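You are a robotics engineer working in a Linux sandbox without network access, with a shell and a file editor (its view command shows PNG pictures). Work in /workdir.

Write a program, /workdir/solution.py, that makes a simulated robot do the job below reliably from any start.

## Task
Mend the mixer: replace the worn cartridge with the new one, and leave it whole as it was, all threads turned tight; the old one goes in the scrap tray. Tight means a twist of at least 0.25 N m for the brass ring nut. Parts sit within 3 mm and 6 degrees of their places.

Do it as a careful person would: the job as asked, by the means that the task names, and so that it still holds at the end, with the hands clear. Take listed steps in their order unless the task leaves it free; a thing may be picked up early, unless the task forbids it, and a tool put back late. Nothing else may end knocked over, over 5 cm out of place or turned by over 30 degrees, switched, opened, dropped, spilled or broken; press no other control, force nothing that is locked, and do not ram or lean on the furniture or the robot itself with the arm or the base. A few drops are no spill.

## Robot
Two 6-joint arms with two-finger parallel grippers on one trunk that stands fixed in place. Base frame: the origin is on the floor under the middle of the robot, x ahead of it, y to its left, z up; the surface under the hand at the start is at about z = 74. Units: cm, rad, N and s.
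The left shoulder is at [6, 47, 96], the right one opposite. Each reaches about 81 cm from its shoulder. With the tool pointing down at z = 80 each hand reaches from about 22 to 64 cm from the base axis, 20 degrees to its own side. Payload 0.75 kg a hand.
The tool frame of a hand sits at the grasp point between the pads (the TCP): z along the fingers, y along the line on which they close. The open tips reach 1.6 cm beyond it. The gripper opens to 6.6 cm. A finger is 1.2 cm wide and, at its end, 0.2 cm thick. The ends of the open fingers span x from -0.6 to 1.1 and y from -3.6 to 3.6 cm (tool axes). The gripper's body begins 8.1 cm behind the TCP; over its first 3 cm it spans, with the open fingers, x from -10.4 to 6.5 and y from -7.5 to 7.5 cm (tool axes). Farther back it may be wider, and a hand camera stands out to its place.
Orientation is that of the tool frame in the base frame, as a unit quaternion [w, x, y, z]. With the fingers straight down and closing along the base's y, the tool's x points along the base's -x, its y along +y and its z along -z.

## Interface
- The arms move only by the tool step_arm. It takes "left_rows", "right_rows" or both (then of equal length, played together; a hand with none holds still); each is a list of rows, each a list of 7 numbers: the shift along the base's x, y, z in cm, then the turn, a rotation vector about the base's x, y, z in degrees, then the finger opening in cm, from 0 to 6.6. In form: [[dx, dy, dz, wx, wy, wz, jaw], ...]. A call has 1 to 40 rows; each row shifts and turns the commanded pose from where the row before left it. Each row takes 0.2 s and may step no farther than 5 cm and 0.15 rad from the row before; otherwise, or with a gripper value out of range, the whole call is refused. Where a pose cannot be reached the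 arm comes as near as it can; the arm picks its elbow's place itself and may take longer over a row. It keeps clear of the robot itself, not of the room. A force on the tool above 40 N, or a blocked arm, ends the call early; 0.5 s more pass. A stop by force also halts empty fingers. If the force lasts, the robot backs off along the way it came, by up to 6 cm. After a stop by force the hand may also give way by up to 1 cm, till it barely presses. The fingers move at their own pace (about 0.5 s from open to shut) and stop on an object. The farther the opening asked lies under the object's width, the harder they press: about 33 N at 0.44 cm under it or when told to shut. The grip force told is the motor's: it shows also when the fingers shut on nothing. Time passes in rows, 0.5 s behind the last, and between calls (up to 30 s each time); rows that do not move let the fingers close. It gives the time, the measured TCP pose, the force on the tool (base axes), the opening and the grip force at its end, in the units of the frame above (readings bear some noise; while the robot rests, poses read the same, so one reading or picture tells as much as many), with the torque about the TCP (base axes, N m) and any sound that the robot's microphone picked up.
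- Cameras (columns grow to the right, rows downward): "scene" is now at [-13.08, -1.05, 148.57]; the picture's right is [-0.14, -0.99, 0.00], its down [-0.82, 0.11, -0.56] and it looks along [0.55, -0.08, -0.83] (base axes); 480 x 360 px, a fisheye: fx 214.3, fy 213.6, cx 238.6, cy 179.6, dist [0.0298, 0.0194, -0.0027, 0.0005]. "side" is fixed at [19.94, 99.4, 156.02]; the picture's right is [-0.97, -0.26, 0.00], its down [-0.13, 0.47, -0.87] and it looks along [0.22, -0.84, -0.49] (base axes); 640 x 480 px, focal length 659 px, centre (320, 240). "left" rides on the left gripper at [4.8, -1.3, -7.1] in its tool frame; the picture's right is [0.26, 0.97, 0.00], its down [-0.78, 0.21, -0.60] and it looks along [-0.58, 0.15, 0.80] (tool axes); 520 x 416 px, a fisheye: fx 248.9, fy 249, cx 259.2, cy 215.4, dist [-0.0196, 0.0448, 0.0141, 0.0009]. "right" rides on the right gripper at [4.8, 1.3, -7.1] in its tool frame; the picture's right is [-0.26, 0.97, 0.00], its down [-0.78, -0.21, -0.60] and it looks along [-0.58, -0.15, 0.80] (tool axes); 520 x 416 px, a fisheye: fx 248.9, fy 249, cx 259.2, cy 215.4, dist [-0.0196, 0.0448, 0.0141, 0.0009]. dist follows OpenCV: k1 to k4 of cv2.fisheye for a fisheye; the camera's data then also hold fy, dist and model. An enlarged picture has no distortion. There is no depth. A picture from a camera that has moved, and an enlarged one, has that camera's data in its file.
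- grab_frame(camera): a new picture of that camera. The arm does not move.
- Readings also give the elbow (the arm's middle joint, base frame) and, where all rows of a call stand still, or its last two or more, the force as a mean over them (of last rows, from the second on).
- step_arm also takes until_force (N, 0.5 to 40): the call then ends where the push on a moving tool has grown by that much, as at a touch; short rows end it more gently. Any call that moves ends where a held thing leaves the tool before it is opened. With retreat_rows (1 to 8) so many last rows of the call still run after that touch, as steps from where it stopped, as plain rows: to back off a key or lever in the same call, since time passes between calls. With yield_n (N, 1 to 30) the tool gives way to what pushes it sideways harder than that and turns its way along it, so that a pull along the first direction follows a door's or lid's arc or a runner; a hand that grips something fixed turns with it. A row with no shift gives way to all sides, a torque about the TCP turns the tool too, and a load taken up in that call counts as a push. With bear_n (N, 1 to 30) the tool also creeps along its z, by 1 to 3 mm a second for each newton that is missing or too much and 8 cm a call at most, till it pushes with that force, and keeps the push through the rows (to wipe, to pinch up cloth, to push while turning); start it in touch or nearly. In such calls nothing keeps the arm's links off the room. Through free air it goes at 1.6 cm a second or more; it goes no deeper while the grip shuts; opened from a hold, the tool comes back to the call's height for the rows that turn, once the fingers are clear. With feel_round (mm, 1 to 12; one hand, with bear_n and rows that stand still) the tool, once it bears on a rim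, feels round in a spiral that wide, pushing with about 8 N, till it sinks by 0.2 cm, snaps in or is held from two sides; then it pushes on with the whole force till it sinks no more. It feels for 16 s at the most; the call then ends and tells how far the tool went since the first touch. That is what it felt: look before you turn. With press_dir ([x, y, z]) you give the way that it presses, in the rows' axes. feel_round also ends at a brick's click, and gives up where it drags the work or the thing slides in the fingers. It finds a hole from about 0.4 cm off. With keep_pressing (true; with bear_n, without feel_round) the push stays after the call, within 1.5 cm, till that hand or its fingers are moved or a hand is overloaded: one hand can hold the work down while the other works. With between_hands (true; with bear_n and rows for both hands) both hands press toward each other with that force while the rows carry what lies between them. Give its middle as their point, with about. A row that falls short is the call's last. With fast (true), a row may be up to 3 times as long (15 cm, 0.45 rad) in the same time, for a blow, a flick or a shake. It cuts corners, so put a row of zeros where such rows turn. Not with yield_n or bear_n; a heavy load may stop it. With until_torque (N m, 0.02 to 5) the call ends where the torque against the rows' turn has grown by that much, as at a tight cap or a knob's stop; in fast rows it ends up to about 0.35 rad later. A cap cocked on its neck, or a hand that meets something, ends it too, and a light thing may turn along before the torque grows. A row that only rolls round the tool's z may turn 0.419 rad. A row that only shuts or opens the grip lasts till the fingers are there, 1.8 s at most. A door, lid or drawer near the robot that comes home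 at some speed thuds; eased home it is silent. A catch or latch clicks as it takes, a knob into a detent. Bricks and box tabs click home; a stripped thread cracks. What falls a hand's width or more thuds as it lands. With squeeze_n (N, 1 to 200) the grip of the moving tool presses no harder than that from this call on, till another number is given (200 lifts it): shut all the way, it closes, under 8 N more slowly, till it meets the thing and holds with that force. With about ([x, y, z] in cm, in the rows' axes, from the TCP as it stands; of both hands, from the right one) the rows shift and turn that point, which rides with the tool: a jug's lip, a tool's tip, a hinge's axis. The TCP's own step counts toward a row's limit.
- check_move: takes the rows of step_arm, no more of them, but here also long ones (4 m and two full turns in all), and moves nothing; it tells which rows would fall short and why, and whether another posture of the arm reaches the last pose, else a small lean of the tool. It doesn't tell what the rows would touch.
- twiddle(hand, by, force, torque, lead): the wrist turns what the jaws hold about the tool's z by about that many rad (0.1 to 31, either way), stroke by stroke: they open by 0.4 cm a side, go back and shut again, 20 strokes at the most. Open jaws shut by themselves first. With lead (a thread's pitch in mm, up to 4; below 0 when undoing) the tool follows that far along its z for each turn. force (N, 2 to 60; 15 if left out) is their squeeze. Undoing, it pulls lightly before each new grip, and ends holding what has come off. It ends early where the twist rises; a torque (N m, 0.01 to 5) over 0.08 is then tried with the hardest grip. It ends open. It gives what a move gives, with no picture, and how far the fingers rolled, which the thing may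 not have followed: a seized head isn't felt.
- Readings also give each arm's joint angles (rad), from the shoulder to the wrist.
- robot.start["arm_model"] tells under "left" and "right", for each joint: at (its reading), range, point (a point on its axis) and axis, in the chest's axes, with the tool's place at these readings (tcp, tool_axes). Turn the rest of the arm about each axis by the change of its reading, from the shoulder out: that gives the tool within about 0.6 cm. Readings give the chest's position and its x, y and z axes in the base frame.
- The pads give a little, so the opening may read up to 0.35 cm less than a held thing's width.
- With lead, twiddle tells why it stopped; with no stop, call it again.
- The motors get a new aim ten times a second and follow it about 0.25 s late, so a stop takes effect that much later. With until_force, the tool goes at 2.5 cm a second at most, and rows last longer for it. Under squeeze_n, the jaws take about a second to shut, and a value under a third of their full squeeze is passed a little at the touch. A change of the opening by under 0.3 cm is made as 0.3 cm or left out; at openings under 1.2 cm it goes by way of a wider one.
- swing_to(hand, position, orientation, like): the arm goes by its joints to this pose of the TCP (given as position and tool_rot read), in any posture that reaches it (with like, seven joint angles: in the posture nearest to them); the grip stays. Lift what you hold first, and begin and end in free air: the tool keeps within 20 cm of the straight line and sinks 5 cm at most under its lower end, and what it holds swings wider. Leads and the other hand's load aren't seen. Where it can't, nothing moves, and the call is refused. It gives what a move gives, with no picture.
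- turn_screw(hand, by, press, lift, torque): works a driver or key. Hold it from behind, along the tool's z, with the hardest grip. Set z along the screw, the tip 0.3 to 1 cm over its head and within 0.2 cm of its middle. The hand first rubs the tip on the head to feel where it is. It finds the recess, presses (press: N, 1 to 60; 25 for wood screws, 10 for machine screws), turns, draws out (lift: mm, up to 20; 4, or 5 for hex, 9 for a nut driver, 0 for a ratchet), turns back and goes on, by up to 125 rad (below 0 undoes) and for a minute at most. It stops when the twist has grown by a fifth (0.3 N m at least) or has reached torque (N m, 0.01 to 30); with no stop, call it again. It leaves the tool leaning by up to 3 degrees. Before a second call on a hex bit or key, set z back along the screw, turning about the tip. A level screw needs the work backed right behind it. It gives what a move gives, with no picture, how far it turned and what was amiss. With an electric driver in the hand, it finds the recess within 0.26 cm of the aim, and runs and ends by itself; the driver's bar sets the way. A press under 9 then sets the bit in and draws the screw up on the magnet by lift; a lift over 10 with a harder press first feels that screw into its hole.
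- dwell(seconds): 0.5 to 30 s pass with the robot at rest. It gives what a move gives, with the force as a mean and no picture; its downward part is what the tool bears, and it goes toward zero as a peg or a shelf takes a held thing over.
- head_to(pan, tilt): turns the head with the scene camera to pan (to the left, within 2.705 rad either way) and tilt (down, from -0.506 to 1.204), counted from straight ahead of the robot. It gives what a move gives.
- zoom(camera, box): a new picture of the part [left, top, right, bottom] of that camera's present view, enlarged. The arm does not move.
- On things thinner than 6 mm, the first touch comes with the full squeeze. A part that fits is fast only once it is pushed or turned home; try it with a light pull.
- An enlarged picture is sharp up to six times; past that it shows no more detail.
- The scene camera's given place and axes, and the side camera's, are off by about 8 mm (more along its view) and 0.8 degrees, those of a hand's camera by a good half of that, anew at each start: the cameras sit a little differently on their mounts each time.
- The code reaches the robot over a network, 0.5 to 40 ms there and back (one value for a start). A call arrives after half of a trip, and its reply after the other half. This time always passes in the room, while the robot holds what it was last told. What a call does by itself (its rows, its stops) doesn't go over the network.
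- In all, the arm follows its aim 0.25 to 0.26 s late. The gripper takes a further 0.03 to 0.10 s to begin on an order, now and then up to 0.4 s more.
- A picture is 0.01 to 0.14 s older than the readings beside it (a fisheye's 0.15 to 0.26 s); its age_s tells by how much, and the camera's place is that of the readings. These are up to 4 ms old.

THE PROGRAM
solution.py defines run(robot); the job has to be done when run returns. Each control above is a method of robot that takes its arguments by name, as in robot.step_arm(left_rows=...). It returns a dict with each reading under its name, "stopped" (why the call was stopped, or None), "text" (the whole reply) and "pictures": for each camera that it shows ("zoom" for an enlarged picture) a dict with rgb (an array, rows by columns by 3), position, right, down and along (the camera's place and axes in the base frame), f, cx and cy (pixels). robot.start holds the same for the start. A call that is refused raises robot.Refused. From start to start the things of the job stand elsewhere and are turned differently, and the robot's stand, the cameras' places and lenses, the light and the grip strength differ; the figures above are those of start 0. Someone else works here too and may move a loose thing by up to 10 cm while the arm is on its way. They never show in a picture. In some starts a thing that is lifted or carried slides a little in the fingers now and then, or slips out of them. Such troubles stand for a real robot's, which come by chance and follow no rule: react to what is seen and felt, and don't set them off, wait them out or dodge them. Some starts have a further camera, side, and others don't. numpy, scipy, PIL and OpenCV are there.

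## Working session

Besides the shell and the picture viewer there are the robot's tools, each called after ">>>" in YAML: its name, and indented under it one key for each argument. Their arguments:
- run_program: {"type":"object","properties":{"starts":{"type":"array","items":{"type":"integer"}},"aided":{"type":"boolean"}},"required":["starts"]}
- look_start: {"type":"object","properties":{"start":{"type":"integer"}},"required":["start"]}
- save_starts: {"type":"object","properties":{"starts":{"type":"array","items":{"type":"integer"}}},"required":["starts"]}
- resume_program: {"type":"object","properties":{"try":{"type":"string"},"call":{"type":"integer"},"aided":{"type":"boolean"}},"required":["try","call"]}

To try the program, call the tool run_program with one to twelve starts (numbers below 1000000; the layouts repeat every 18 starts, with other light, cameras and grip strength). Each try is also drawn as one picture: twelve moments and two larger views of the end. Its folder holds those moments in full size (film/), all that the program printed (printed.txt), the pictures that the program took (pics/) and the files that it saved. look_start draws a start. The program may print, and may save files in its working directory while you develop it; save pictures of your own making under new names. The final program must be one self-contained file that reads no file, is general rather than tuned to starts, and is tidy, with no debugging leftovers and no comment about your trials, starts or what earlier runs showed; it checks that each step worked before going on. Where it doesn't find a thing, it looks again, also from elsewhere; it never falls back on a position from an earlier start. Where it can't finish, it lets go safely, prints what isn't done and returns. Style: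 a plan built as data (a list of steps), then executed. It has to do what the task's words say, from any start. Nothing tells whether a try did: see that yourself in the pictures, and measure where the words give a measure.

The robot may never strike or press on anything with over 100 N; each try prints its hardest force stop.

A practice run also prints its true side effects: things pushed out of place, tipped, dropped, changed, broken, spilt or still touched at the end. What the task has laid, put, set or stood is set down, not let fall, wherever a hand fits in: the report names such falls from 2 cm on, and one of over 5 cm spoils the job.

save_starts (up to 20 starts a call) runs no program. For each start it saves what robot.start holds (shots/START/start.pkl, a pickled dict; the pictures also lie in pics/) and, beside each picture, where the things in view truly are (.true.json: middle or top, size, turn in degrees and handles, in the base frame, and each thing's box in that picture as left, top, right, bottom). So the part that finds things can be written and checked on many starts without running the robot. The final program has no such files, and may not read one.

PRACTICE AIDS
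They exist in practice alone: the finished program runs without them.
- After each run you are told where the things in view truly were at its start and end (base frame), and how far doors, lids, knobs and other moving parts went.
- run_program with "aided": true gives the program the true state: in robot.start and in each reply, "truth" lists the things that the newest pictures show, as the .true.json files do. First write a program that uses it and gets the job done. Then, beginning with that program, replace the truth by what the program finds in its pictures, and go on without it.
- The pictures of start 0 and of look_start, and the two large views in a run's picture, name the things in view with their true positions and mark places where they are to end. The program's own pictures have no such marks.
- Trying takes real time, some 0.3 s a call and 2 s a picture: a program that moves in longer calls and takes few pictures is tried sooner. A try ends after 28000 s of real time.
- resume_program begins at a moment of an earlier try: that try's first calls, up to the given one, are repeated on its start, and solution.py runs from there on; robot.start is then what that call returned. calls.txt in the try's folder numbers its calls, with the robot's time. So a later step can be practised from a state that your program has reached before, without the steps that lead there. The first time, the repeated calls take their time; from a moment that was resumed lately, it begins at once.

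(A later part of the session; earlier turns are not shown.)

```bash
cd /workdir && ls && wc -l src/*.py && cat build.sh && ls runs | tail -20
```

```text
__pycache__
build.sh
dev
mont.py
pics
runs
shots
solution.py
src
start0
   139 src/a_math.py
   289 src/b_vision.py
   235 src/c_shapes.py
   165 src/cc_find.py
   418 src/d_arm.py
   253 src/e_bench.py
   633 src/f_job.py
  2132 total
#!/bin/bash
cd /workdir; cat src/*.py "$@" > solution.py; python3 -m py_compile solution.py
048_start232
048_start233
049_start229
050_start0
050_start1
050_start2
050_start3
050_start4
050_start5
050_start6
050_start7
051_start228
052_start0
052_start10
052_start11
052_start13
052_start14
052_start4
052_start7
052_start9
```

```bash
cd /workdir && cat src/f_job.py
```

```text
# ---------------------------------------------------------------- the job

STROKE = 90             # the wrist turns the nut from so many degrees on one side to as many on the other
TIGHT = 0.55            # N m as read; the reading holds some friction
MEETING = (37, 0, 110)  # where one hand passes a part to the other
AREAS = [((47, -20), 26), ((47, 0), 26), ((47, 20), 26)]      # middles and half widths of what lies within reach


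def fitting_tilts(part):
    """A part that has to be turned to the mixer is held with the fingers straight down."""
    return TILTS[:1] if part.period else TILTS


class Job:
    def __init__(self, robot):
        self.robot, self.arms = robot, [Arm(robot, name) for name in ("right", "left")]
        self.head = self.bench = self.main = None
        self.finds = []

    # -- getting about

    def park(self, arm):
        if apart(arm.pose, arm.parking)[0] > 5:
            arm.go(*(self.bench.route(arm, arm.parking, arm.jaw) if self.bench else [arm.parking]), pace=3)

    def travel(self, arm, goal, jaw=OPEN):
        for other in self.arms:
            if other is not arm:
                self.park(other)
        arm.go(*self.bench.route(arm, goal, jaw), pace=3, jaw=None if arm.held else jaw)

    def rise(self, arm, cm, pace=1.0, way=UP):
        arm.go(arm.within_reach(shift(*cm * way) @ arm.pose), pace=pace)

    def let_go(self, arm, jaw=OPEN):
        arm.ease()
        arm.grip(jaw)
        self.rise(arm, LIFT + 1)

    # -- looking

    def survey(self):
        """Find the mixer and the table's edges."""
        for arm in self.arms:
            self.park(arm)
        self.head = Head(self.robot)
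        mixer = self.find_mixer()
        at, view = mixer[:3, 3], self.head.first
        front = nearest_border(view, at, 180, 4, (-35, 35), -LIGHT / 0.2)
        if front is None:
            raise Trouble("the table's edge is not seen")
        sides = [nearest_border(view, at, way, 4, (-15, 15), -LIGHT / 0.2) for way in (-90, 90)]
        leaflet = nearest_border(view, at + [-3, 25, 0], 0, 24, (-25, 25), BLUE / 0.09)
        self.bench = Bench(mixer, [edge for edge in (front, *sides, leaflet) if edge is not None], leaflet)
        self.arms.sort(key=lambda arm: norm(arm.points[1] - at))
        self.main = self.arms[0]

    def find_mixer(self):
        shape = mixer_shape({part: part.home for part in (WORN, NUT, DOME, LEVER)})
        for middle, half in AREAS:
            view = self.head.look(np.array([*middle, TABLE + 8]), half)
            for lever in lever_guesses(view, np.array([*middle, TABLE + LEVER.home]), half):
                guess, cov = inv(view.pose) @ lever @ shift(z=-LEVER.home), spread((2, 2, 0.8), (0.8, 0.8, 8))
                dots = view.project(apply(lever, DOTS))
                found = fit(view, *pinned(view, guess, cov, DOTS + UP * LEVER.home, dots, 1.0), shape)
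                if found.share > 0.45:
                    return stood(view, found.pose)
        raise Trouble("the mixer is not seen")

    def calibrate(self):
        """Let each hand learn its true place from a few views of the mixer."""
        mixer, shape = self.bench.mixer, mixer_shape(self.bench.seated)
        for arm in self.arms[::-1]:
            arm.anchor, good = mixer, 0
            tilt, turns = (0, (0, 55, -55, 25, -25, 90)) if arm is self.main else (25, (0, 25, -25, 10, -10, 35))
            for askew in turns:
                self.travel(arm, arm.within_reach(arm.facing(apply(mixer, (0, 0, 24 if good else 27)), askew, tilt)))
                view = arm.look()
                if arm.learn_seat(view):
                    levers = [] if good else lever_guesses(view, apply(mixer, UP * LEVER.home), 10)
                    options = [view.project(apply(lever, DOTS)) for lever in levers] + [None]
                    good += any(arm.learn_place(view, mixer, shape, dots) for dots in options)
                if good == 3:
                    break
            else:
                raise Trouble("the %s hand's camera does not see the mixer" % arm.name)

    def sight_mixer(self, arm, doubtful=None):
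        view = arm.look()
        if arm.held:
            view.hide_part(arm.held, arm.pose @ arm.hold)
        if not arm.learn_place(view, self.bench.mixer, mixer_shape(self.bench.seated, doubtful)):
            raise Trouble("the mixer does not look as it should")
        return view

    def sight(self, camera, part, middle=None, half=14):
        """Look for a part on the table, round middle or its last place. True if it is found."""
        last = self.bench.places.get(part)
        middle, hand = last[:3, 3] if middle is None else middle, camera is not self.head
        view = camera.look() if hand else camera.look(middle, half)
        self.bench.hide_others(view, part)
        if hand and camera.held:
            view.hide_part(camera.held, camera.pose @ camera.hold)
        options = [guess for guess in guesses(view, part, middle, half) if self.bench.inland(guess[:3, 3]) > -1][:4]
        if last is not None:
            options = [guess if part.period else upright(guess[:3, 3], heading(last)) for guess in options]
            options.sort(key=lambda guess: apart(guess, last)[0])
            options.insert(sum(apart(guess, last)[0] < 2.5 for guess in options), last)
        cov = spread((0.7, 0.7, 0.4), (1.5, 1.5, 15 if part.period else 0.1))
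        for guess in options:
            rough = best_fit(view, [inv(view.pose) @ guess @ spin(yaw) for yaw in part.yaws], cov, part.shape)
            if rough.share < 0.25 or rough.score < 10:
                continue
            close, found = closer(camera, view, part, rough)
            if found.share < CLEAR or not right_colour(close, found, part):
                continue
            if hand and part is NEW:
                found = lugs_sorted_out(close, found)
            if hand and part is not TRAY:
                camera.learn_level(close, found)
            self.bench.places[part] = stood(close, found.pose)
            return True
        return False

    def search(self, part):
        """Look for a part all over the table: with the head, then with the hands."""
        self.bench.forget(part)
        for arm in self.arms:
            self.park(arm)
        if any(self.sight(self.head, part, np.array([*middle, TABLE]), half) for middle, half in AREAS):
            return
        for arm in self.arms:
            for far, side in ((35, 0), (50, 0), (50, -12), (35, 14)):
                at = np.array([far, side * arm.side, TABLE])
                self.travel(arm, arm.within_reach(arm.facing(at + 26 * UP)))
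                if self.sight(arm, part, at, 22):
                    return
        raise Trouble("the %s is not seen" % part.name)

    def sight_fallen(self, arm, part):
        """Look anew at a fallen part. True if it is still there."""
        view, pose = arm.look(), self.bench.places[part]
        rough = fit(view, inv(view.pose) @ pose, spread(0.45, (4, 4, 6 if part is LEVER else 0.1)), part.any_way)
        close, found = closer(arm, view, part, rough, part.any_way)
        if found.whole > CLEAR:
            self.bench.places[part] = close.pose @ found.pose
        return found.whole > CLEAR

    def look_over(self, part, at):
        """Look from above for a part that lies any way near a point. Gives how well it shows, and its pose."""
        bench, above, shape = self.bench, np.array([*at[:2], TABLE + 24]), part.any_way
        arm = max(self.arms, key=lambda arm: min(arm.spare(arm.facing(above)), 0))
        self.travel(arm, arm.within_reach(arm.facing(above)))
        view = arm.look()
        if bench.on_axis(upright(at)):
            arm.learn_place(view, bench.mixer, mixer_shape(bench.seated))
            view, groups, slide = arm.enlarge(square(at, 6)), perched_poses(part, bench.mixer), 0.5
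            shape = seated_shape(part) if part in (NEW, WORN) else shape
        else:
            levels = [0, BLOCK[2]] if norm((at - bench.mixer[:3, 3])[:2]) < 14 else [0]
            view, groups, slide = arm.enlarge(square(at, 8)), lying_poses(part, at, levels), 1.7
            bench.hide_others(view, part)
        close, found = closer(arm, view, part, best_lie(view, part, groups, shape, slide), shape)
        pose = close.pose @ found.pose
        return found.whole * right_colour(close, found, part) * (bench.inland(pose[:3, 3]) > -0.5), pose

    def search_fallen(self, part):
        """Look for a part that may have fallen: on the mixer, wherever the table has changed, and where it was."""
        bench = self.bench
        bench.forget(part)
        for arm in self.arms:
            self.park(arm)
        self.robot.dwell(seconds=2)
        view, last = self.head.look(*WORKPLACE), bench.last[part][:3, 3]
        bench.hide_others(view, part)
        points = [at for at in self.head.changes(view) if bench.inland(at) > -0.5][:5]
        points.insert(1, bench.mixer[:3, 3] + UP * (part.home + 2))
        merit, pose = CLEAR, None
        for at in points + ([last] if last[2] < TABLE + 8 else []):
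            shows, seen = self.look_over(part, at)
            shows -= 0.06 * sum(thing is part and apart(seen, tried)[0] < 3 for thing, tried in self.finds)
            if shows > merit:
                merit, pose = shows, seen
            if merit > 0.44:
                break
        if pose is None:
            raise Trouble("the %s is not seen" % part.name)
        self.finds.append((part, pose))
        bench.note_fallen(part, pose)

    def locate(self, part):
        if self.bench.knows(part) or self.holder(part):
            return
        if part.lies and part in self.bench.last:
            self.search_fallen(part)
        else:
            self.search(part)

    # -- taking and setting down

    def sight_again(self, arm, part):
        if part in self.bench.seated:
            self.sight_mixer(arm)
        elif part in self.bench.fallen:
            return self.sight_fallen(arm, part) or self.search_fallen(part)
        else:
            return self.sight(arm, part) or self.search(part)
        return True

    def reach_for(self, arm, part, tilts=(0,)):
        """Bring the open fingers round a part, wherever it is. Gives its width between them."""
        seen = False
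        for _ in range(7):
            grip = self.bench.best_grip(arm, part, tilts)
            if grip is None:
                raise Trouble("the %s hand cannot get at the %s" % (arm.name, part.name))
            (tool, width, jaw), fallen = grip, part in self.bench.fallen
            way = -tool[:3, 2] if fallen else UP
            ready = shift(*way * (LIFT + fallen)) @ tool
            distance, angle = apart(arm.pose, ready)
            if not seen or distance > 5 or angle > 10 or jaw != arm.jaw:
                self.travel(arm, arm.within_reach(shift(*2.6 * way) @ ready), jaw)
            elif fallen and (distance > 0.7 or angle > 3):
                arm.go(ready, pace=1)
            elif fallen:
                arm.sink(tool, way=way)
                return width
            elif not arm.is_at(ready, 0, 0.15):
                arm.settle(ready, within=0.08)
            else:
                arm.lower_to(tool)
                return width
            seen = self.sight_again(arm, part)
        raise Trouble("the hand does not come to rest over the %s" % part.name)

    def pick_up(self, arm, part, tilts=(0,)):
        """Take a part and lift it straight up: off the table, or clear of the mixer."""
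        width = self.reach_for(arm, part, tilts)
        pose, way = self.bench.pose(part), -arm.pose[:3, 2] if part in self.bench.fallen else UP
        self.bench.forget(part)
        arm.shut_on(part, width)
        arm.held, arm.hold = part, inv(arm.pose) @ pose
        if self.bench.on_axis(pose):
            self.rise(arm, max((self.clear_of_mixer() - pose)[2, 3], 2), pace=0.5)
        else:
            self.rise(arm, 3.5, way=way)
            if arm.has(part):
                arm.measure_hold(arm.look())

    def clear_of_mixer(self):
        """The pose of a part that hangs clear over the mixer's axis."""
        top = max([MIXER.bars[1][1][2]] + [z + part.skin()[-1][:, 2].max() for part, z in self.bench.seated.items()])
        return self.bench.mixer @ shift(z=top + 2)

    def take_out(self, part, tilts=(0,)):
        if part is NUT:
            self.unscrew()
        self.pick_up(self.main, part, tilts)

    def set_down(self, arm, pose):
        """Stand the held part in a pose on the table or in the tray."""
        part = arm.held
        self.travel(arm, shift(z=3.2) @ pose @ inv(arm.hold))
        arm.measure_hold(arm.look())
        tool = pose @ inv(arm.hold)
        arm.settle(shift(z=0.8) @ tool, tip=part.grip, within=0.25, tries=3)
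        self.land(arm, pose)

    def land(self, arm, pose):
        """Lower the held part the last bit, till it stands, and let go."""
        part, tool = arm.held, pose @ inv(arm.hold)
        arm.lower_to(tool, 0.1)
        while arm.strain < 0.25 and arm.over(tool) > -0.6:
            arm.lower(0.25)
        self.bench.places[part] = upright([*(arm.pose @ arm.hold)[:2, 3], TABLE], heading(pose))
        self.let_go(arm, opening(part.width))

    def set_aside(self, arm, taker=None, tilts=(0,)):
        """Stand the held part on the table; if that can be, where the taker can get it."""
        part, hangs = arm.held, not arm.has(arm.held)
        hold = arm.hold @ shift(*HUB) @ pitch(-arm.tilt()) @ shift(*-HUB) if hangs else arm.hold
        pose = self.bench.best_spot(arm, part, inv(hold), taker, tilts)[1]
        pose = self.bench.best_spot(arm, part, inv(hold))[1] if pose is None else pose
        if pose is None:
            raise Trouble("there is no room on the table for the %s" % part.name)
        if hangs:
            self.tip_up(arm, pose, hold)
        else:
            self.set_down(arm, pose)
        if not self.sight(arm, part):
            self.bench.forget(part)
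            self.locate(part)

    def tip_up(self, arm, pose, hold):
        """Stand the lever that hangs by its hub: with its tip on the table it turns in the fingers, into a hold."""
        tip, arc = LEVER_ARM[1] - HUB, []
        for down in np.linspace(arm.tilt(), 24, 8):
            hub = [norm(tip), 0, 0.3] - apply(pitch(down), tip)
            arc.append(pose @ shift(*hub - HUB) @ inv(hold))
        self.travel(arm, shift(z=2) @ arc[0])
        arm.go(*arc, pace=0.6)
        arm.hold = hold
        self.land(arm, pose)

    def put_back(self, arm):
        """Lay the held part down as it was picked up."""
        tool = self.bench.last[arm.held] @ inv(arm.hold)
        self.travel(arm, shift(z=3.2) @ tool)
        arm.sink(tool)
        self.let_go(arm, opening(arm.width))

    def stand_ready(self, taker, part, tilts):
        """See to it that a part stands on the table where the taker can get it with one of these tilts."""
        bench = self.bench
        for _ in range(4):
            self.locate(part)
            if bench.knows(part) and part not in bench.fallen and bench.best_grip(taker, part, tilts):
                return
            arm = self.holder(part) or self.get_hold(part, taker, tilts)
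            self.set_aside(arm if arm.can_stand() else self.hand_over(arm, taker, tilts), taker, tilts)
        raise Trouble("the %s does not come within the %s hand's reach" % (part.name, taker.name))

    def holder(self, part):
        return next((arm for arm in self.arms if arm.held is part), None)

    def pincher(self, part):
        return next((arm for arm in self.arms if self.bench.best_pinch(arm, part)), None)

    def get_hold(self, part, taker, tilts):
        """Pick a part up with a hand that can bring it to the taker, or else in any way. Gives that hand."""
        bench = self.bench
        for tilt, arm in product(() if part in bench.fallen else TILTS, self.arms):
            if bench.best_grip(arm, part, [tilt]) and bench.can_relay(arm, part, tilt, taker, tilts):
                self.pick_up(arm, part, [tilt])
                return arm
        bench.fallen.add(part)
        arm = self.pincher(part) or taker
        self.pick_up(arm, part)
        return arm

    def fetch(self, taker, part, tilts):
        self.stand_ready(taker, part, tilts)
        self.pick_up(taker, part, tilts)

    # -- righting a fallen part

    def hand_over(self, giver, taker, tilts):
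        """Pass a part that is held from its side or foot to the other hand, which takes it from its top."""
        part, other = giver.held, self.arms[giver is self.arms[0]]
        tilt = next((tilt for tilt in TILTS if self.bench.can_relay(other, part, tilt, taker, tilts)), 0)
        own = inv(giver.hold)
        grip = second_grip(part, own, giver.width, tilt)[0]
        across = Rotation.align_vectors([[0, other.side, 0]], [own[:3, 2] - grip[:3, 2]])[0].as_matrix()
        meeting = min((shift(*MEETING) @ pitch(degrees) @ frame(across) for degrees in range(0, 360, 20)),
                      key=lambda pose: max(giver.effort(pose @ own), other.effort(pose @ grip)))
        self.travel(giver, giver.waiting)
        other.grip(opening(part.width))
        try:
            giver.swing(meeting @ own)
            other.swing(meeting @ grip @ shift(z=-9))
            hold = self.close_in(other, part, giver.pose @ giver.hold, grip)
            other.shut_on(part, part.width)
            giver.grip(opening(giver.width))
            other.held, other.hold = part, hold
        finally:
            self.separate(giver, other)
        return other

    def close_in(self, arm, part, pose, grip):
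        """Bring the open fingers round a part that the other hand holds out. Gives the part's pose in the tool's axes."""
        cov = spread(0.7, (5, 5, 15 if part.period else 0.1))
        for back in (5, 2.5, 2.5, 2.5):
            view = arm.look()
            rough = best_fit(view, [inv(view.pose) @ pose @ spin(yaw) for yaw in part.yaws], cov, part.shape)
            close, found = closer(arm, view, part, rough)
            if found.share < CLEAR:
                raise Trouble("the %s hand does not see the %s in the other one" % (arm.name, part.name))
            seen = close.pose @ found.pose
            grip = grip if part is LEVER else spin(heading(inv(seen) @ pose)) @ grip
            pose, cov = seen, spread(0.3, (2, 2, 5 if part.period else 0.1))
            if norm((inv(pose @ grip) @ arm.pose)[:3, 3] + 2.5 * UP) < 0.3:
                break
            arm.go(pose @ grip @ shift(z=-back), pace=1)
        arm.go(pose @ grip, pace=1)
        return inv(arm.pose) @ pose

    def separate(self, *arms):
        """Take the hands apart, the empty one first, and point them down again."""
        for arm in sorted(arms, key=lambda arm: arm.held is not None):
            if not arm.held:
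                arm.grip(arm.jaw or opening(arm.gap))
                arm.go(arm.pose @ shift(z=-7 * (arm.pose[1, 3] * arm.side < 6)), pace=1.5)
            arm.swing(arm.waiting if arm.held else arm.parking)

    # -- the nut

    def grip_nut(self, askew):
        self.main.grip(OPEN)
        self.main.roll_round(apply(self.bench.pose(NUT), UP * NUT.grip), askew)
        self.main.shut_on(NUT, NUT.width)

    def leave_nut(self):
        self.main.grip(OPEN)
        self.rise(self.main, LIFT + 1)

    def unscrew(self):
        """Undo the nut till it has risen out of its thread and then follows a light pull."""
        arm, seated = self.main, self.bench.seated
        self.reach_for(arm, NUT)
        for _ in range(14):
            self.grip_nut(-STROKE)
            arm.roll(2 * STROKE)
            seated[NUT] = min(seated[NUT] + PITCH * 2 * STROKE / 360, NUT.home + THREAD + 0.1)
            if seated[NUT] > NUT.home + THREAD + 0.05 and self.comes_up():
                seated[NUT] = NUT.home + THREAD
                return self.leave_nut()
        raise Trouble("the ring nut does not come off")

    def comes_up(self):
        arm, start = self.main, self.main.pose
        self.rise(arm, 0.8)
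        risen = arm.over(start)
        arm.go(start)
        return risen > 0.35

    def screw_home(self):
        arm, seated = self.main, self.bench.seated
        self.reach_for(arm, NUT)
        for stroke in range(12):
            self.grip_nut(STROKE)
            push = 0.8 if stroke < 2 else 0.0
            arm.lower(push)
            if arm.roll(-2 * STROKE, 6, until_torque=0.3)["stopped"]:
                if self.tighten():
                    seated[NUT] = NUT.home
                    return self.leave_nut()
            else:
                arm.lower(-push)
                seated[NUT] = max(seated[NUT] - PITCH * 2 * STROKE / 360, NUT.home)
        raise Trouble("the ring nut does not come tight")

    def tighten(self):
        arm = self.main
        for _ in range(20):
            arm.roll(-1.5)
            if arm.twist > TIGHT:
                return True
        return False

    # -- fitting

    def enter(self, part):
        """Lead the held part onto the mixer till it has passed where they meet. Gives the tool's pose for home."""
        arm = self.main
        askew = {yaw: abs(arm.askew(self.bench.mixer @ spin(yaw) @ inv(arm.hold))) for yaw in range(0, 360, part.period or 10)}
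        yaw = 0 if part is DOME and askew[0] < 100 and arm.tilt() < 8 else min(askew, key=askew.get)
        self.travel(arm, arm.within_reach(self.clear_of_mixer() @ spin(yaw) @ inv(arm.hold)))
        for _ in range(10):
            if not arm.measure_hold(self.sight_mixer(arm)) or part is NEW and (arm.slid() > 0.7 or arm.tilt() > 6):
                self.set_aside(arm)
                raise Trouble("the %s did not sit well in the hand" % part.name)
            home = self.bench.mixer @ shift(z=part.home) @ spin(yaw) @ inv(arm.hold)
            ready = shift(z=part.meets + 0.45) @ home
            if not arm.is_at(ready, part.grip, part.play):
                arm.settle(ready, part.grip, 0.7 * part.play)
            elif arm.sink(shift(z=max(part.meets - 1.3, 0.5)) @ home, part.grip, 1.0):
                return home
            else:
                arm.ease()
                self.rise(arm, 1 - arm.over(ready))
        raise Trouble("the %s does not go onto the mixer" % part.name)

    def push_in(self, home):
        """Lower the cartridge to its seat, feeling for the notches if the lugs miss them."""
        arm, tip = self.main, NEW.grip - LUGS[0, 2]
        for degrees in (3, -6, 7, -8, 9, -10, 5, 0):
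            if arm.sink(home, tip):
                return arm.lower_to(home, 0.3)
            arm.lower(0.45 - arm.strain, 1.5 * arm.aside(home, tip))
            arm.roll(degrees, 1.5)
        raise Trouble("the cartridge's lugs do not go into the notches")

    def press_on(self, part):
        """Press a part that sits loosely on the mixer home, with the fingertips on its top."""
        arm, grip = self.main, self.bench.best_grip(self.main, part, (0,))
        if grip is None:
            raise Trouble("the hand cannot get over the %s" % part.name)
        tool = shift(z=part.top + TIPS - part.grip) @ grip[0]
        self.travel(arm, arm.within_reach(shift(z=3.5) @ tool), 2.6)
        self.sight_mixer(arm, part)
        arm.settle(shift(z=1.0) @ tool, within=0.15)
        arm.bear_down(shift(z=-0.6) @ tool, 35)
        arm.ease()
        self.rise(arm, 2.5)
        arm.grip(OPEN)
        if not arm.snapped:
            raise Trouble("the %s does not snap home" % part.name)

    def check_seat(self, part):
        arm, home = self.main, self.bench.mixer @ shift(z=part.home)
        view = self.sight_mixer(arm, part)
        shape = seated_shape(part)
        rough = fit(view, inv(view.pose) @ home, spread((0.06, 0.06, 0.3), (1, 1, 4 if part.period else 0.1)), shape)
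        close, found = closer(arm, view, part, rough, shape)
        off = inv(home) @ close.pose @ found.pose
        if found.share < CLEAR or norm(off[:3, 3]) > 0.25 or abs(heading(off)) > 5:
            self.bench.seated[part] += max(off[2, 3], 0)
            raise Trouble("the %s does not sit in its place" % part.name)

    # -- the plan's steps

    def take_off(self, part):
        def merit(tilt):
            return self.bench.best_spot(self.main, part, grip_on(part, tilt))[0] - TILT_COST * tilt
        if part in self.bench.seated:
            self.take_out(part, [max(fitting_tilts(part), key=merit)])
        if self.main.has(part):
            self.set_aside(self.main)
        else:
            self.stand_ready(self.main, part, fitting_tilts(part))

    def scrap(self, part):
        self.locate(part)
        if part in self.bench.seated:
            self.take_out(part)
        self.locate(TRAY)
        arm = self.holder(part)
        if not arm and self.bench.in_tray(self.bench.pose(part)) and not self.pincher(part):
            return
        if not arm or not arm.has(part) or self.bench.tray_spot(arm, inv(arm.hold)) is None:
            able = {arm: [tilt for tilt in TILTS if self.bench.tray_spot(arm, grip_on(part, tilt)) is not None]
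                    for arm in self.arms}
            arm = min(self.arms, key=lambda arm: min(able[arm], default=90))
            if not able[arm]:
                raise Trouble("no hand reaches the scrap tray")
            self.fetch(arm, part, able[arm])
        for _ in range(4):
            pose = self.bench.tray_spot(arm, inv(arm.hold))
            if pose is None:
                raise Trouble("the %s hand does not reach the scrap tray" % arm.name)
            tray = self.bench.places[TRAY]
            self.travel(arm, arm.within_reach(shift(z=6) @ pose @ inv(arm.hold)))
            if not self.sight(arm, TRAY):
                self.search(TRAY)
            elif apart(tray, self.bench.places[TRAY])[0] < 0.7:
                return self.set_down(arm, pose)
        raise Trouble("the scrap tray does not stay in one place")

    def put_on(self, part):
        arm = self.main
        self.locate(part)
        if part in self.bench.seated:
            self.take_out(part)
        if not arm.has(part):
            self.fetch(arm, part, fitting_tilts(part))
        arm.snapped = False
        home = self.enter(part)
        if part is NEW:
            self.push_in(home)
        elif part is NUT:
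            arm.lower_to(shift(z=THREAD) @ home, 0.2)
        else:
            arm.lower_to(home, 0.3)
            arm.bear_down(shift(z=-0.15) @ home, 16)
        self.bench.seated[part] = part.home + THREAD * (part is NUT)
        self.let_go(arm)
        if part is NUT:
            self.screw_home()
        elif part is not NEW and not arm.snapped:
            self.press_on(part)
        self.check_seat(part)

    def withdraw(self):
        for arm in self.arms:
            if arm.held:
                (self.set_aside if arm.can_stand() else self.put_back)(arm)
            self.park(arm)

    def recover(self):
        """After a step has failed: take the hands straight up, out of whatever they are at."""
        for part in list(self.bench.fallen) if self.bench else ():
            self.bench.forget(part)
        for arm in self.arms:
            if self.bench and apart(arm.pose, arm.parking)[0] > 5:
                arm.ease()
                if not arm.held:
                    arm.grip(OPEN)
                self.rise(arm, np.clip(TABLE + 24 - arm.pose[2, 3], 0, 5))


PLAN = [
    ("find the mixer", Job.survey),
    ("find the new cartridge", Job.locate, NEW),
    ("find the scrap tray", Job.locate, TRAY),
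    ("calibrate the hands", Job.calibrate),
    ("take the lever off", Job.take_off, LEVER),
    ("take the dome cover off", Job.take_off, DOME),
    ("take the ring nut off", Job.take_off, NUT),
    ("put the worn cartridge in the scrap tray", Job.scrap, WORN),
    ("put the new cartridge in", Job.put_on, NEW),
    ("screw the ring nut on", Job.put_on, NUT),
    ("press the dome cover on", Job.put_on, DOME),
    ("press the lever on", Job.put_on, LEVER),
    ("take the hands away", Job.withdraw),
]
TRIES = 6


def attempt(job, name, step, *things):
    troubles = Trouble, job.robot.Refused, ValueError
    for _ in range(TRIES):
        try:
            step(job, *things)
            return True
        except troubles as trouble:
            print("%s: %s" % (name, trouble))
        try:
            job.recover()
        except troubles as trouble:
            print("backing off: %s" % trouble)
    return False


def run(robot):
    job = Job(robot)
    for done, step in enumerate(PLAN):
        if not attempt(job, *step):
            attempt(job, *PLAN[-1])
            print("Not done:", "; ".join(name for name, *_ in PLAN[done:-1] or PLAN[-1:]))
            return
    print("The mixer is mended.")
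```

```bash
cd /workdir && cat src/d_arm.py
```

```text
# ---------------------------------------------------------------- the arms

JOINTS = [0, 1, 3, 4, 5, 6]
PLAY = np.radians([0.4, 1.9, 0.6, 0.4, 0.6, 0.4])      # each joint's dead band from friction
OPEN = 6.6
TIPS = 1.6                                             # the fingers' ends, along the tool's z
PAD = 0.25                                             # the pads' middle, along the tool's x


class Arm:
    """One arm, moved by the true pose of its tool.

    The joints' zero errors, the base's error and the camera's seat are learnt from pictures (a Kalman filter).
    """

    def __init__(self, robot, name):
        start, self.robot, self.name = robot.start, robot, name
        model, chest = start["arm_model"][name], np.array(start["chest position"])
        chest = frame(squared_up(start["chest axes"]), chest)
        self.zero, self.limits = np.array(model["at"])[JOINTS], np.array(model["range"])[JOINTS]
        self.points = apply(chest, np.array(model["point"])[JOINTS])
        self.axes = unit(np.array(model["axis"])[JOINTS]) @ chest[:3, :3].T
        self.tool = chest @ frame(squared_up(model["tool_axes"]), model["tcp"])
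        self.snapped = False
        self.note(start)
        self.seat = inv(self.read) @ View(start["pictures"][name]).told
        self.aim, self.slack, self.jaw = self.read, PLAY / 2, OPEN
        self.held, self.hold, self.width, self.strain, self.wide = None, None, 0.0, 0.0, None
        self.side = np.sign(self.points[0, 1])
        self.parking = upright((27, 44 * self.side, 106)) @ DOWN
        self.waiting = upright((36, 14 * self.side, 106), -45 * self.side) @ DOWN
        self.anchor, self.errors, self.learnt_at = np.eye(4), np.zeros(18), self.joints
        self.stretch = norm(self.wrist(self.forward(np.radians([0, 0, 26, 0, 0, 0]))[0]))
        self.cov = np.diag(np.r_[np.radians([2.5, 2, 2.5, 5, 3.5, 4]) ** 2,
                                 np.diag(spread((1.2, 1.2, 0.5), (0.2, 0.2, 2.0))), np.diag(spread(0.55, 0.35))])

    # -- kinematics

    def forward(self, joints):
        pose, points, axes = np.eye(4), [], []
        for angle, point, axis in zip(joints - self.zero, self.points, self.axes):
            points.append(apply(pose, point))
            axes.append(pose[:3, :3] @ axis)
            rot = turn(axis * angle)
            pose = pose @ frame(rot, point - rot @ point)
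        pose, axes = pose @ self.tool, np.array(axes)
        return pose, np.r_[np.cross(axes, pose[:3, 3] - np.array(points)).T, axes.T]

    def inverse(self, goal, joints):
        """Joint angles for a pose, near the given ones; None if there are none."""
        for _ in range(60):
            pose, rates = self.forward(joints)
            miss = np.r_[goal[:3, 3] - pose[:3, 3], turn_of(goal[:3, :3] @ pose[:3, :3].T)]
            if abs(miss).max() < 1e-5:
                return joints
            step = np.linalg.lstsq(rates, miss, rcond=1e-7)[0]
            joints = joints + step * min(1.0, 0.35 / abs(step).max())
            joints[2] = max(joints[2], 0.05)
        return None

    def base(self, errors):
        return self.anchor @ twist(errors[6:12]) @ inv(self.anchor)

    def true_pose(self, joints, errors=None):
        errors = self.errors if errors is None else errors
        return self.base(errors) @ self.forward(joints + errors[:6])[0]

    def joints_for(self, pose, near=None):
        joints = self.inverse(inv(self.base(self.errors)) @ pose, (self.joints if near is None else near) + self.errors[:6])
        return None if joints is None else joints - self.errors[:6]

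    def posture(self, pose):
        """Joint angles for a pose however far off, with the wrist bent the usual way; None if there are none."""
        joints = self.joints_for(pose, self.zero)
        if joints is None:
            return None
        if wrap(joints[4], 2 * np.pi) < 0:
            joints[3:] = joints[3:] * [1, -1, 1] + [np.pi, 0, np.pi]
        return self.joints_for(pose, wrap(joints, 2 * np.pi))

    def effort(self, pose):
        """How near the wrist's joints are to their ends in a pose, from 0 to 1."""
        joints = self.posture(pose) if self.spare(pose) > 3 else None
        return np.inf if joints is None else (abs(np.degrees(joints[3:]) - [0, 70, 0]) / [170, 50, 170]).max()

    def wrist(self, poses):
        """Where the wrist is from the shoulder, for poses of the tool."""
        wrist = inv(self.tool) @ np.r_[self.points[4], 1]
        return (inv(self.base(self.errors)) @ poses @ wrist)[..., :3] - self.points[1]

    def spare(self, poses):
        """How many cm farther the arm could reach, with the elbow still bent and the shoulder off its stop."""
        wrist, (upper, fore) = self.wrist(poses), np.diff(self.points[[1, 2, 4]], axis=0)
        slope = np.arcsin(unit(upper)[2]) + self.zero[1] - self.limits[1, 1] + np.radians(4)
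        out, up = norm(wrist[..., :2], axis=-1) - norm(upper) * np.cos(slope), wrist[..., 2] - norm(upper) * np.sin(slope)
        return np.minimum(self.stretch - norm(wrist, axis=-1), np.where(up < 0, norm(fore) - np.hypot(out, up), 9))

    def bearing(self, poses):
        wrist = self.wrist(poses)
        return np.degrees(np.arctan2(wrist[..., 1], wrist[..., 0]))

    def forearm(self, poses):
        """The forearm's direction in the tool's axes."""
        wrist, (upper, fore) = self.wrist(poses), norm(np.diff(self.points[[1, 2, 4]], axis=0), axis=1)
        far, bearing = norm(wrist, axis=-1), np.radians(self.bearing(poses))
        cos = np.minimum((fore ** 2 + far ** 2 - upper ** 2) / (2 * fore * far), 1)
        slope = np.arcsin(wrist[..., 2] / far) - np.arccos(cos)
        way = np.stack([np.cos(bearing), np.sin(bearing), np.tan(slope)], -1)
        return np.einsum("...i,...ij->j...", unit(way), poses[..., :3, :3])

    def askew(self, poses):
        """The hand's roll from the middle of the wrist's range."""
        x, y, _ = self.forearm(poses)
        return np.degrees(np.arctan2(-y, -x))

    def can_bend(self, poses, roll):
        """Whether the wrist is well within its range, and rolled by less than so many degrees."""
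        return (abs(np.degrees(np.arccos(self.forearm(poses)[2])) - 63) < 53) & (abs(self.askew(poses)) < roll)

    def facing(self, at, askew=0.0, tilt=0.0):
        """The tool at a point, tilted away from the shoulder and then turned."""
        return upright(at, self.bearing(upright(at) @ DOWN) + askew) @ pitch(-tilt) @ DOWN

    def within_reach(self, pose):
        for _ in range(80):
            if self.spare(pose) > 0:
                break
            pose = shift(*-0.5 * unit(self.wrist(pose)[:2])) @ pose
        return pose

    def eye(self, errors=None):
        """The camera's pose in the tool's axes."""
        return self.seat @ twist((self.errors if errors is None else errors)[12:])

    @property
    def pose(self):
        return self.true_pose(self.joints)

    def note(self, reply):
        w, x, y, z = reply[self.name + "_tool_rot"]
        self.read = frame(Rotation.from_quat([x, y, z, w]).as_matrix(), reply[self.name + "_position"])
        rough = np.array(reply[self.name + "_joint angles"])[JOINTS]
        joints = self.inverse(self.read, rough)
        self.joints = rough if joints is None or abs(joints - rough).max() > 0.03 else joints
        self.gap, self.push = reply[self.name + "_finger_gap"], reply[self.name + "_ft_force"][2]
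        self.twist = reply[self.name + "_wrist_torque"][2]
        self.snapped |= "snap" in reply["text"]

    # -- learning from pictures

    def rates(self, pose_of):
        """How a pose that depends on the errors moves with them, as a twist in its own axes."""
        back = inv(pose_of(self.errors))
        return np.array([untwist(back @ pose_of(self.errors + step)) for step in 1e-5 * np.eye(18)]).T * 1e5

    def learn(self, pose_of, found, loose=spread(0.015, 0.06)):
        """Take in a fit of something whose pose in the camera's axes is pose_of(errors), give or take loose."""
        noise, before = inv(found.info + inv(spread(30.0, 200.0))) + loose, self.errors
        for _ in range(3):
            rates = self.rates(pose_of)
            gain = self.cov @ rates.T @ inv(rates @ self.cov @ rates.T + noise)
            miss = untwist(inv(pose_of(self.errors)) @ found.pose) + rates @ (self.errors - before)
            self.errors = before + gain @ miss
        kept = np.eye(18) - gain @ rates
        self.cov = kept @ self.cov @ kept.T + gain @ noise @ gain.T

    def look(self):
        """A picture from the hand, once that is at rest."""
        for _ in range(4):
            before = self.read
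            self.note(self.robot.dwell(seconds=0.6))
            if norm((self.read - before)[:3, 3]) < 0.035:
                break
        self.check_hold()
        moved = abs(self.joints - self.learnt_at)[:5].sum()
        self.cov[:6, :6] += np.diag(np.radians([0.1, 0.2, 0.25, 0.3, 0.3, 0.3]) ** 2) * (0.03 + min(moved, 1.0))
        self.learnt_at = self.joints
        self.wide = self.placed(View(self.robot.grab_frame(camera=self.name)["pictures"][self.name]))
        return self.wide

    def enlarge(self, points):
        view = View(self.robot.zoom(camera=self.name, box=self.wide.box(points, 80))["pictures"]["zoom"])
        return self.placed(view, inv(self.wide.told) @ view.told)

    def placed(self, view, swivel=np.eye(4)):
        """The view with its true pose, and with the fingers left out."""
        view.swivel, view.hidden = swivel, view.rim
        view.pose = self.camera(view, self.errors)
        for hull in finger_hulls(self.gap):
            view.hide(apply(inv(self.eye() @ swivel), hull), 3)
        return view

    def camera(self, view, errors):
        return self.true_pose(self.joints, errors) @ self.eye(errors) @ view.swivel

    def learn_seat(self, view):
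        """Learn from the fingers how the camera sits on the hand."""
        def pose_of(errors):
            return inv(self.eye(errors))
        rates, view.hidden = self.rates(pose_of), view.rim
        found = fit(view, pose_of(self.errors), rates @ self.cov @ rates.T + spread(0.02, 0.05), finger_shape(self.gap))
        if found.share > 0.55:
            self.learn(pose_of, found)
        self.placed(view)
        return found.share > 0.55

    def doubt(self, view, pose):
        """The covariance of a known pose as the camera sees it."""
        rates = self.rates(lambda errors: inv(self.camera(view, errors)) @ pose)
        return 2 * rates @ self.cov @ rates.T

    def learn_place(self, view, mixer, shape, dots=None):
        """Learn from the mixer where the hand is; dots are the pixels of the lever's dots."""
        guess, cov = inv(view.pose) @ mixer, self.doubt(view, mixer) + spread(0.04, 0.15)
        if dots is not None:
            guess, cov = pinned(view, guess, cov, DOTS + UP * LEVER.home, dots, 1.0)
        found = fit(view, guess, cov, shape)
        good = found.score > 25 and found.share > 0.35
        if good:
            self.learn(lambda errors: inv(self.camera(view, errors)) @ mixer, found)
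            view.pose = self.camera(view, self.errors)
        return good

    def learn_level(self, view, found):
        """Learn from a thing that stands on the table how high the hand is and how it leans."""
        pose = stood(view, found.pose)
        self.learn(lambda errors: inv(self.camera(view, errors)) @ pose, found, spread((20, 20, 0.1), (0.6, 0.6, 90)))
        view.pose = self.camera(view, self.errors)

    def measure_hold(self, view):
        """See where the held part sits in the fingers. True if it is seen there."""
        part, play = self.held, spread((0.25, 0.25, 0.25), (3, 3, 5 if self.held.period else 0.1))
        self.placed(view)
        slid = [inv(self.eye()) @ shift(z=cm) @ self.hold for cm in (0, 0.6, 1.2)]
        rough = best_fit(view, slid, carry(play, shift(z=part.grip)), part.shape)
        close, found = closer(self, view, part, rough)
        if found.share > CLEAR:
            self.hold = self.eye() @ close.swivel @ found.pose
        return found.share > CLEAR

    def tilt(self):
        """The angle between the fingers and the held part's axis."""
        return lean(inv(self.hold) @ DOWN)

    def has(self, part):
        """True if the hand holds this part from its top."""
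        return self.held is part and self.tilt() < 46

    def can_stand(self):
        """True if the hand can stand the held part up by itself."""
        return self.has(self.held) or self.held is LEVER and self.width == LEVER.width

    def check_hold(self):
        """Notice if the held part is gone, or has slid on to a thinner place."""
        if self.held and self.gap < 0.25:
            part, self.held = self.held, None
            raise Trouble("the %s slipped out of the hand" % part.name)
        if self.held and self.gap < self.width - 0.7:
            self.hold, self.width = shift(z=max(1.3 - self.slid(), 0)) @ self.hold, self.gap

    def slid(self):
        """How much nearer to the fingers' ends the held part is than it should be."""
        return apply(self.hold, UP * self.held.grip)[2] if self.has(self.held) else 0.0

    # -- moving

    def play(self, rows, **options):
        """One step_arm call; the aim and the slack in the joints are kept track of."""
        before, aim = self.joints, self.aim
        rows = [[float(v) for v in row] for row in rows]
        reply = self.robot.step_arm(**{self.name + "_rows": rows}, **options)
        self.note(reply)
        self.jaw = rows[-1][6]
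        halted = reply["stopped"] or "out of reach" in reply["text"]
        if halted:
            self.aim, self.slack, self.strain = self.read, PLAY / 2, 0.0
        self.check_hold()
        if halted and options:
            return reply
        if halted:
            raise Trouble("the %s arm was stopped: %s" % (self.name, reply["stopped"] or "out of reach"))
        for row in rows:
            self.aim = frame(turn(np.radians(row[3:6])) @ self.aim[:3, :3], self.aim[:3, 3] + row[:3])
        old, new = self.inverse(aim, before), self.inverse(self.aim, self.joints)
        if old is not None and new is not None:
            self.slack = np.clip(self.slack + new - old - (self.joints - before), 0, PLAY)
        return reply

    def rows_to(self, aims, pace, jaw=None, last=None):
        rows, last = [], self.aim if last is None else last
        for aim in aims:
            step, swing = aim[:3, 3] - last[:3, 3], np.degrees(turn_of(aim[:3, :3] @ last[:3, :3].T))
            count = int(max(norm(step) / pace, norm(swing) / 8.4)) + 1
            rows += [[*step / count, *swing / count, self.jaw if jaw is None else jaw]] * count
            last = aim
        return rows

    def aim_for(self, joints, way):
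        """The aim that brings the joints to these angles, coming the given way."""
        lag = self.inverse(self.aim, self.joints)
        lag = np.zeros(6) if lag is None else lag - self.joints
        wanted = np.where(way > 0, PLAY, 0)
        return self.forward(joints + lag + (wanted - self.slack) * np.clip(abs(way) / 0.0015 - 0.4, 0, 0.9))[0]

    def joints_along(self, poses):
        path = [self.joints]
        for pose in poses:
            path.append(self.joints_for(pose, path[-1]))
            if path[-1] is None:
                raise Trouble("a pose is out of the %s arm's reach" % self.name)
        return path

    def go(self, *poses, pace=2.5, jaw=None):
        """Move through true poses, along straight lines."""
        path = self.joints_along(between([self.pose, *poses], 0.9 * max(pace, 2.5)))
        rows = self.rows_to([self.aim_for(b, b - a) for a, b in zip(path, path[1:])], pace, jaw)
        self.strain = 0.0
        for first in range(0, len(rows), 40):
            self.play(rows[first:first + 40])

    def swing(self, pose):
        """Move to a pose by the joints, high up in free air."""
        self.go(*map(self.true_pose, np.linspace(self.joints, self.posture(pose), 12)[1:]))

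    def settle(self, pose, tip=0.0, within=0.04, tries=7):
        """Bring the tool finely down to a true pose; tip is how far along the tool the point lies that counts.

        The joints stick and slip at a crawl, so the same brisk way down is repeated with a better aim.
        """
        _, goal, top = self.joints_along([pose, shift(z=2.6) @ pose])
        way = np.copysign(np.maximum(abs(goal - top), 1.6 * PLAY), goal - top)
        way[1:3] = abs(way[1:3])        # shoulder and elbow both come from above
        self.go(self.true_pose(goal - way))
        aim = self.inverse(self.aim_for(goal, way), goal)
        for done in range(tries):
            top, end = self.forward(aim - way - np.copysign(PLAY, way))[0], self.forward(aim)[0]
            self.play(self.rows_to([top], 1.5) + [[0] * 6 + [self.jaw]] + self.rows_to([end], 0.9, last=top))
            if self.is_at(pose, tip, within):
                return
            aim = aim + (goal - self.joints) * (0.9 if done < 2 else 0.6)

    def is_at(self, pose, tip, within):
        miss = (self.pose - pose) @ [0, 0, tip, 1]
        return norm(miss[:2]) < within and abs(miss[2]) < 0.25 and apart(self.pose, pose)[1] < 0.4 + 8 * within

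    def is_near(self, tools):
        return np.array([distance < 9 and angle < 6 for distance, angle in map(partial(apart, self.pose), tools)])

    def lower(self, cm, aside=(0, 0)):
        """Go on down, and perhaps a little aside; what the tool falls short of that is kept as strain."""
        before, aim, count = self.pose, self.inverse(self.aim, self.joints), int(abs(cm) / 0.6) + 1
        now, *path = self.joints_along(shift(*np.r_[aside, -cm] * k / count) @ before for k in range(1, count + 1))
        self.play(self.rows_to([self.forward(aim + joints - now)[0] for joints in path], 5))
        self.strain += cm - (before - self.pose)[2, 3]

    def over(self, pose):
        return (self.pose - pose)[2, 3]

    def lower_to(self, pose, beyond=0.0):
        self.lower(self.over(pose) - self.strain + beyond)

    def aside(self, pose, tip):
        """The level way from a point so far along the tool to its place in a pose; a short piece of it at most."""
        way = ((pose - self.pose) @ [0, 0, tip, 1])[:2]
        return unit(way) * np.clip(norm(way) - 0.02, 0, 0.15)

    def sink(self, pose, tip=0.0, step=0.5, way=UP):
        """Go on down to a pose, step by step, unless something is in the way. True if the tool gets there."""
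        light, slant = max(self.push, 4.0) + 4.5, way / way[2]
        while self.over(pose) > 0.2 and self.strain < 0.6 and self.push < light:
            cm = min(self.over(pose) + 0.1, step)
            self.lower(cm, 0.7 * self.aside(shift(*slant * self.over(pose)) @ pose, tip) - cm * slant[:2])
            step = 0.5
        return self.over(pose) <= 0.2

    def bear_down(self, pose, most):
        """Push on down till a snap is heard, the push has grown to most or the tool has passed a pose."""
        while not self.snapped and self.push < most and self.strain < 4 and self.over(pose) > 0:
            self.lower(0.4)

    def ease(self):
        if self.strain > 0.3:
            self.lower(-self.strain)

    def roll(self, degrees, pace=8, **options):
        """Turn the downward tool about the pads' middle, counter-clockwise as seen from above."""
        before, count = self.pose, int(abs(degrees) / pace) + 1
        aims = [self.aim @ shift(PAD) @ spin(-degrees * k / count) @ shift(-PAD) for k in range(1, count + 1)]
        reply = self.play(self.rows_to(aims, 5), **options)
        self.strain = max(self.strain + self.over(before), 0)
        return reply

    def roll_round(self, centre, askew):
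        """Roll the open hand to a turn, with the pads' middle at centre.

        Rolling shakes the joints loose, so that the hand sinks; the aim makes up for that.
        """
        for swing in (0, 35, 35, 35):
            if swing:
                self.roll(-np.sign(askew) * swing)
            self.roll(askew - self.askew(self.pose))
            miss = centre - apply(self.pose, (PAD, 0, 0))
            self.play([[*0.8 * miss, 0, 0, 0, self.jaw]])
            if norm(miss[:2]) < 0.25 and abs(miss[2]) < 0.4:
                return

    def grip(self, jaw):
        if jaw > 0:
            self.held = None
        self.play([[0] * 6 + [jaw]] * 2)

    def shut_on(self, part, width):
        self.grip(0)
        self.width = width
        if not -0.45 < self.gap - width < 0.25:
            raise Trouble("the fingers did not close on the %s" % part.name)
```

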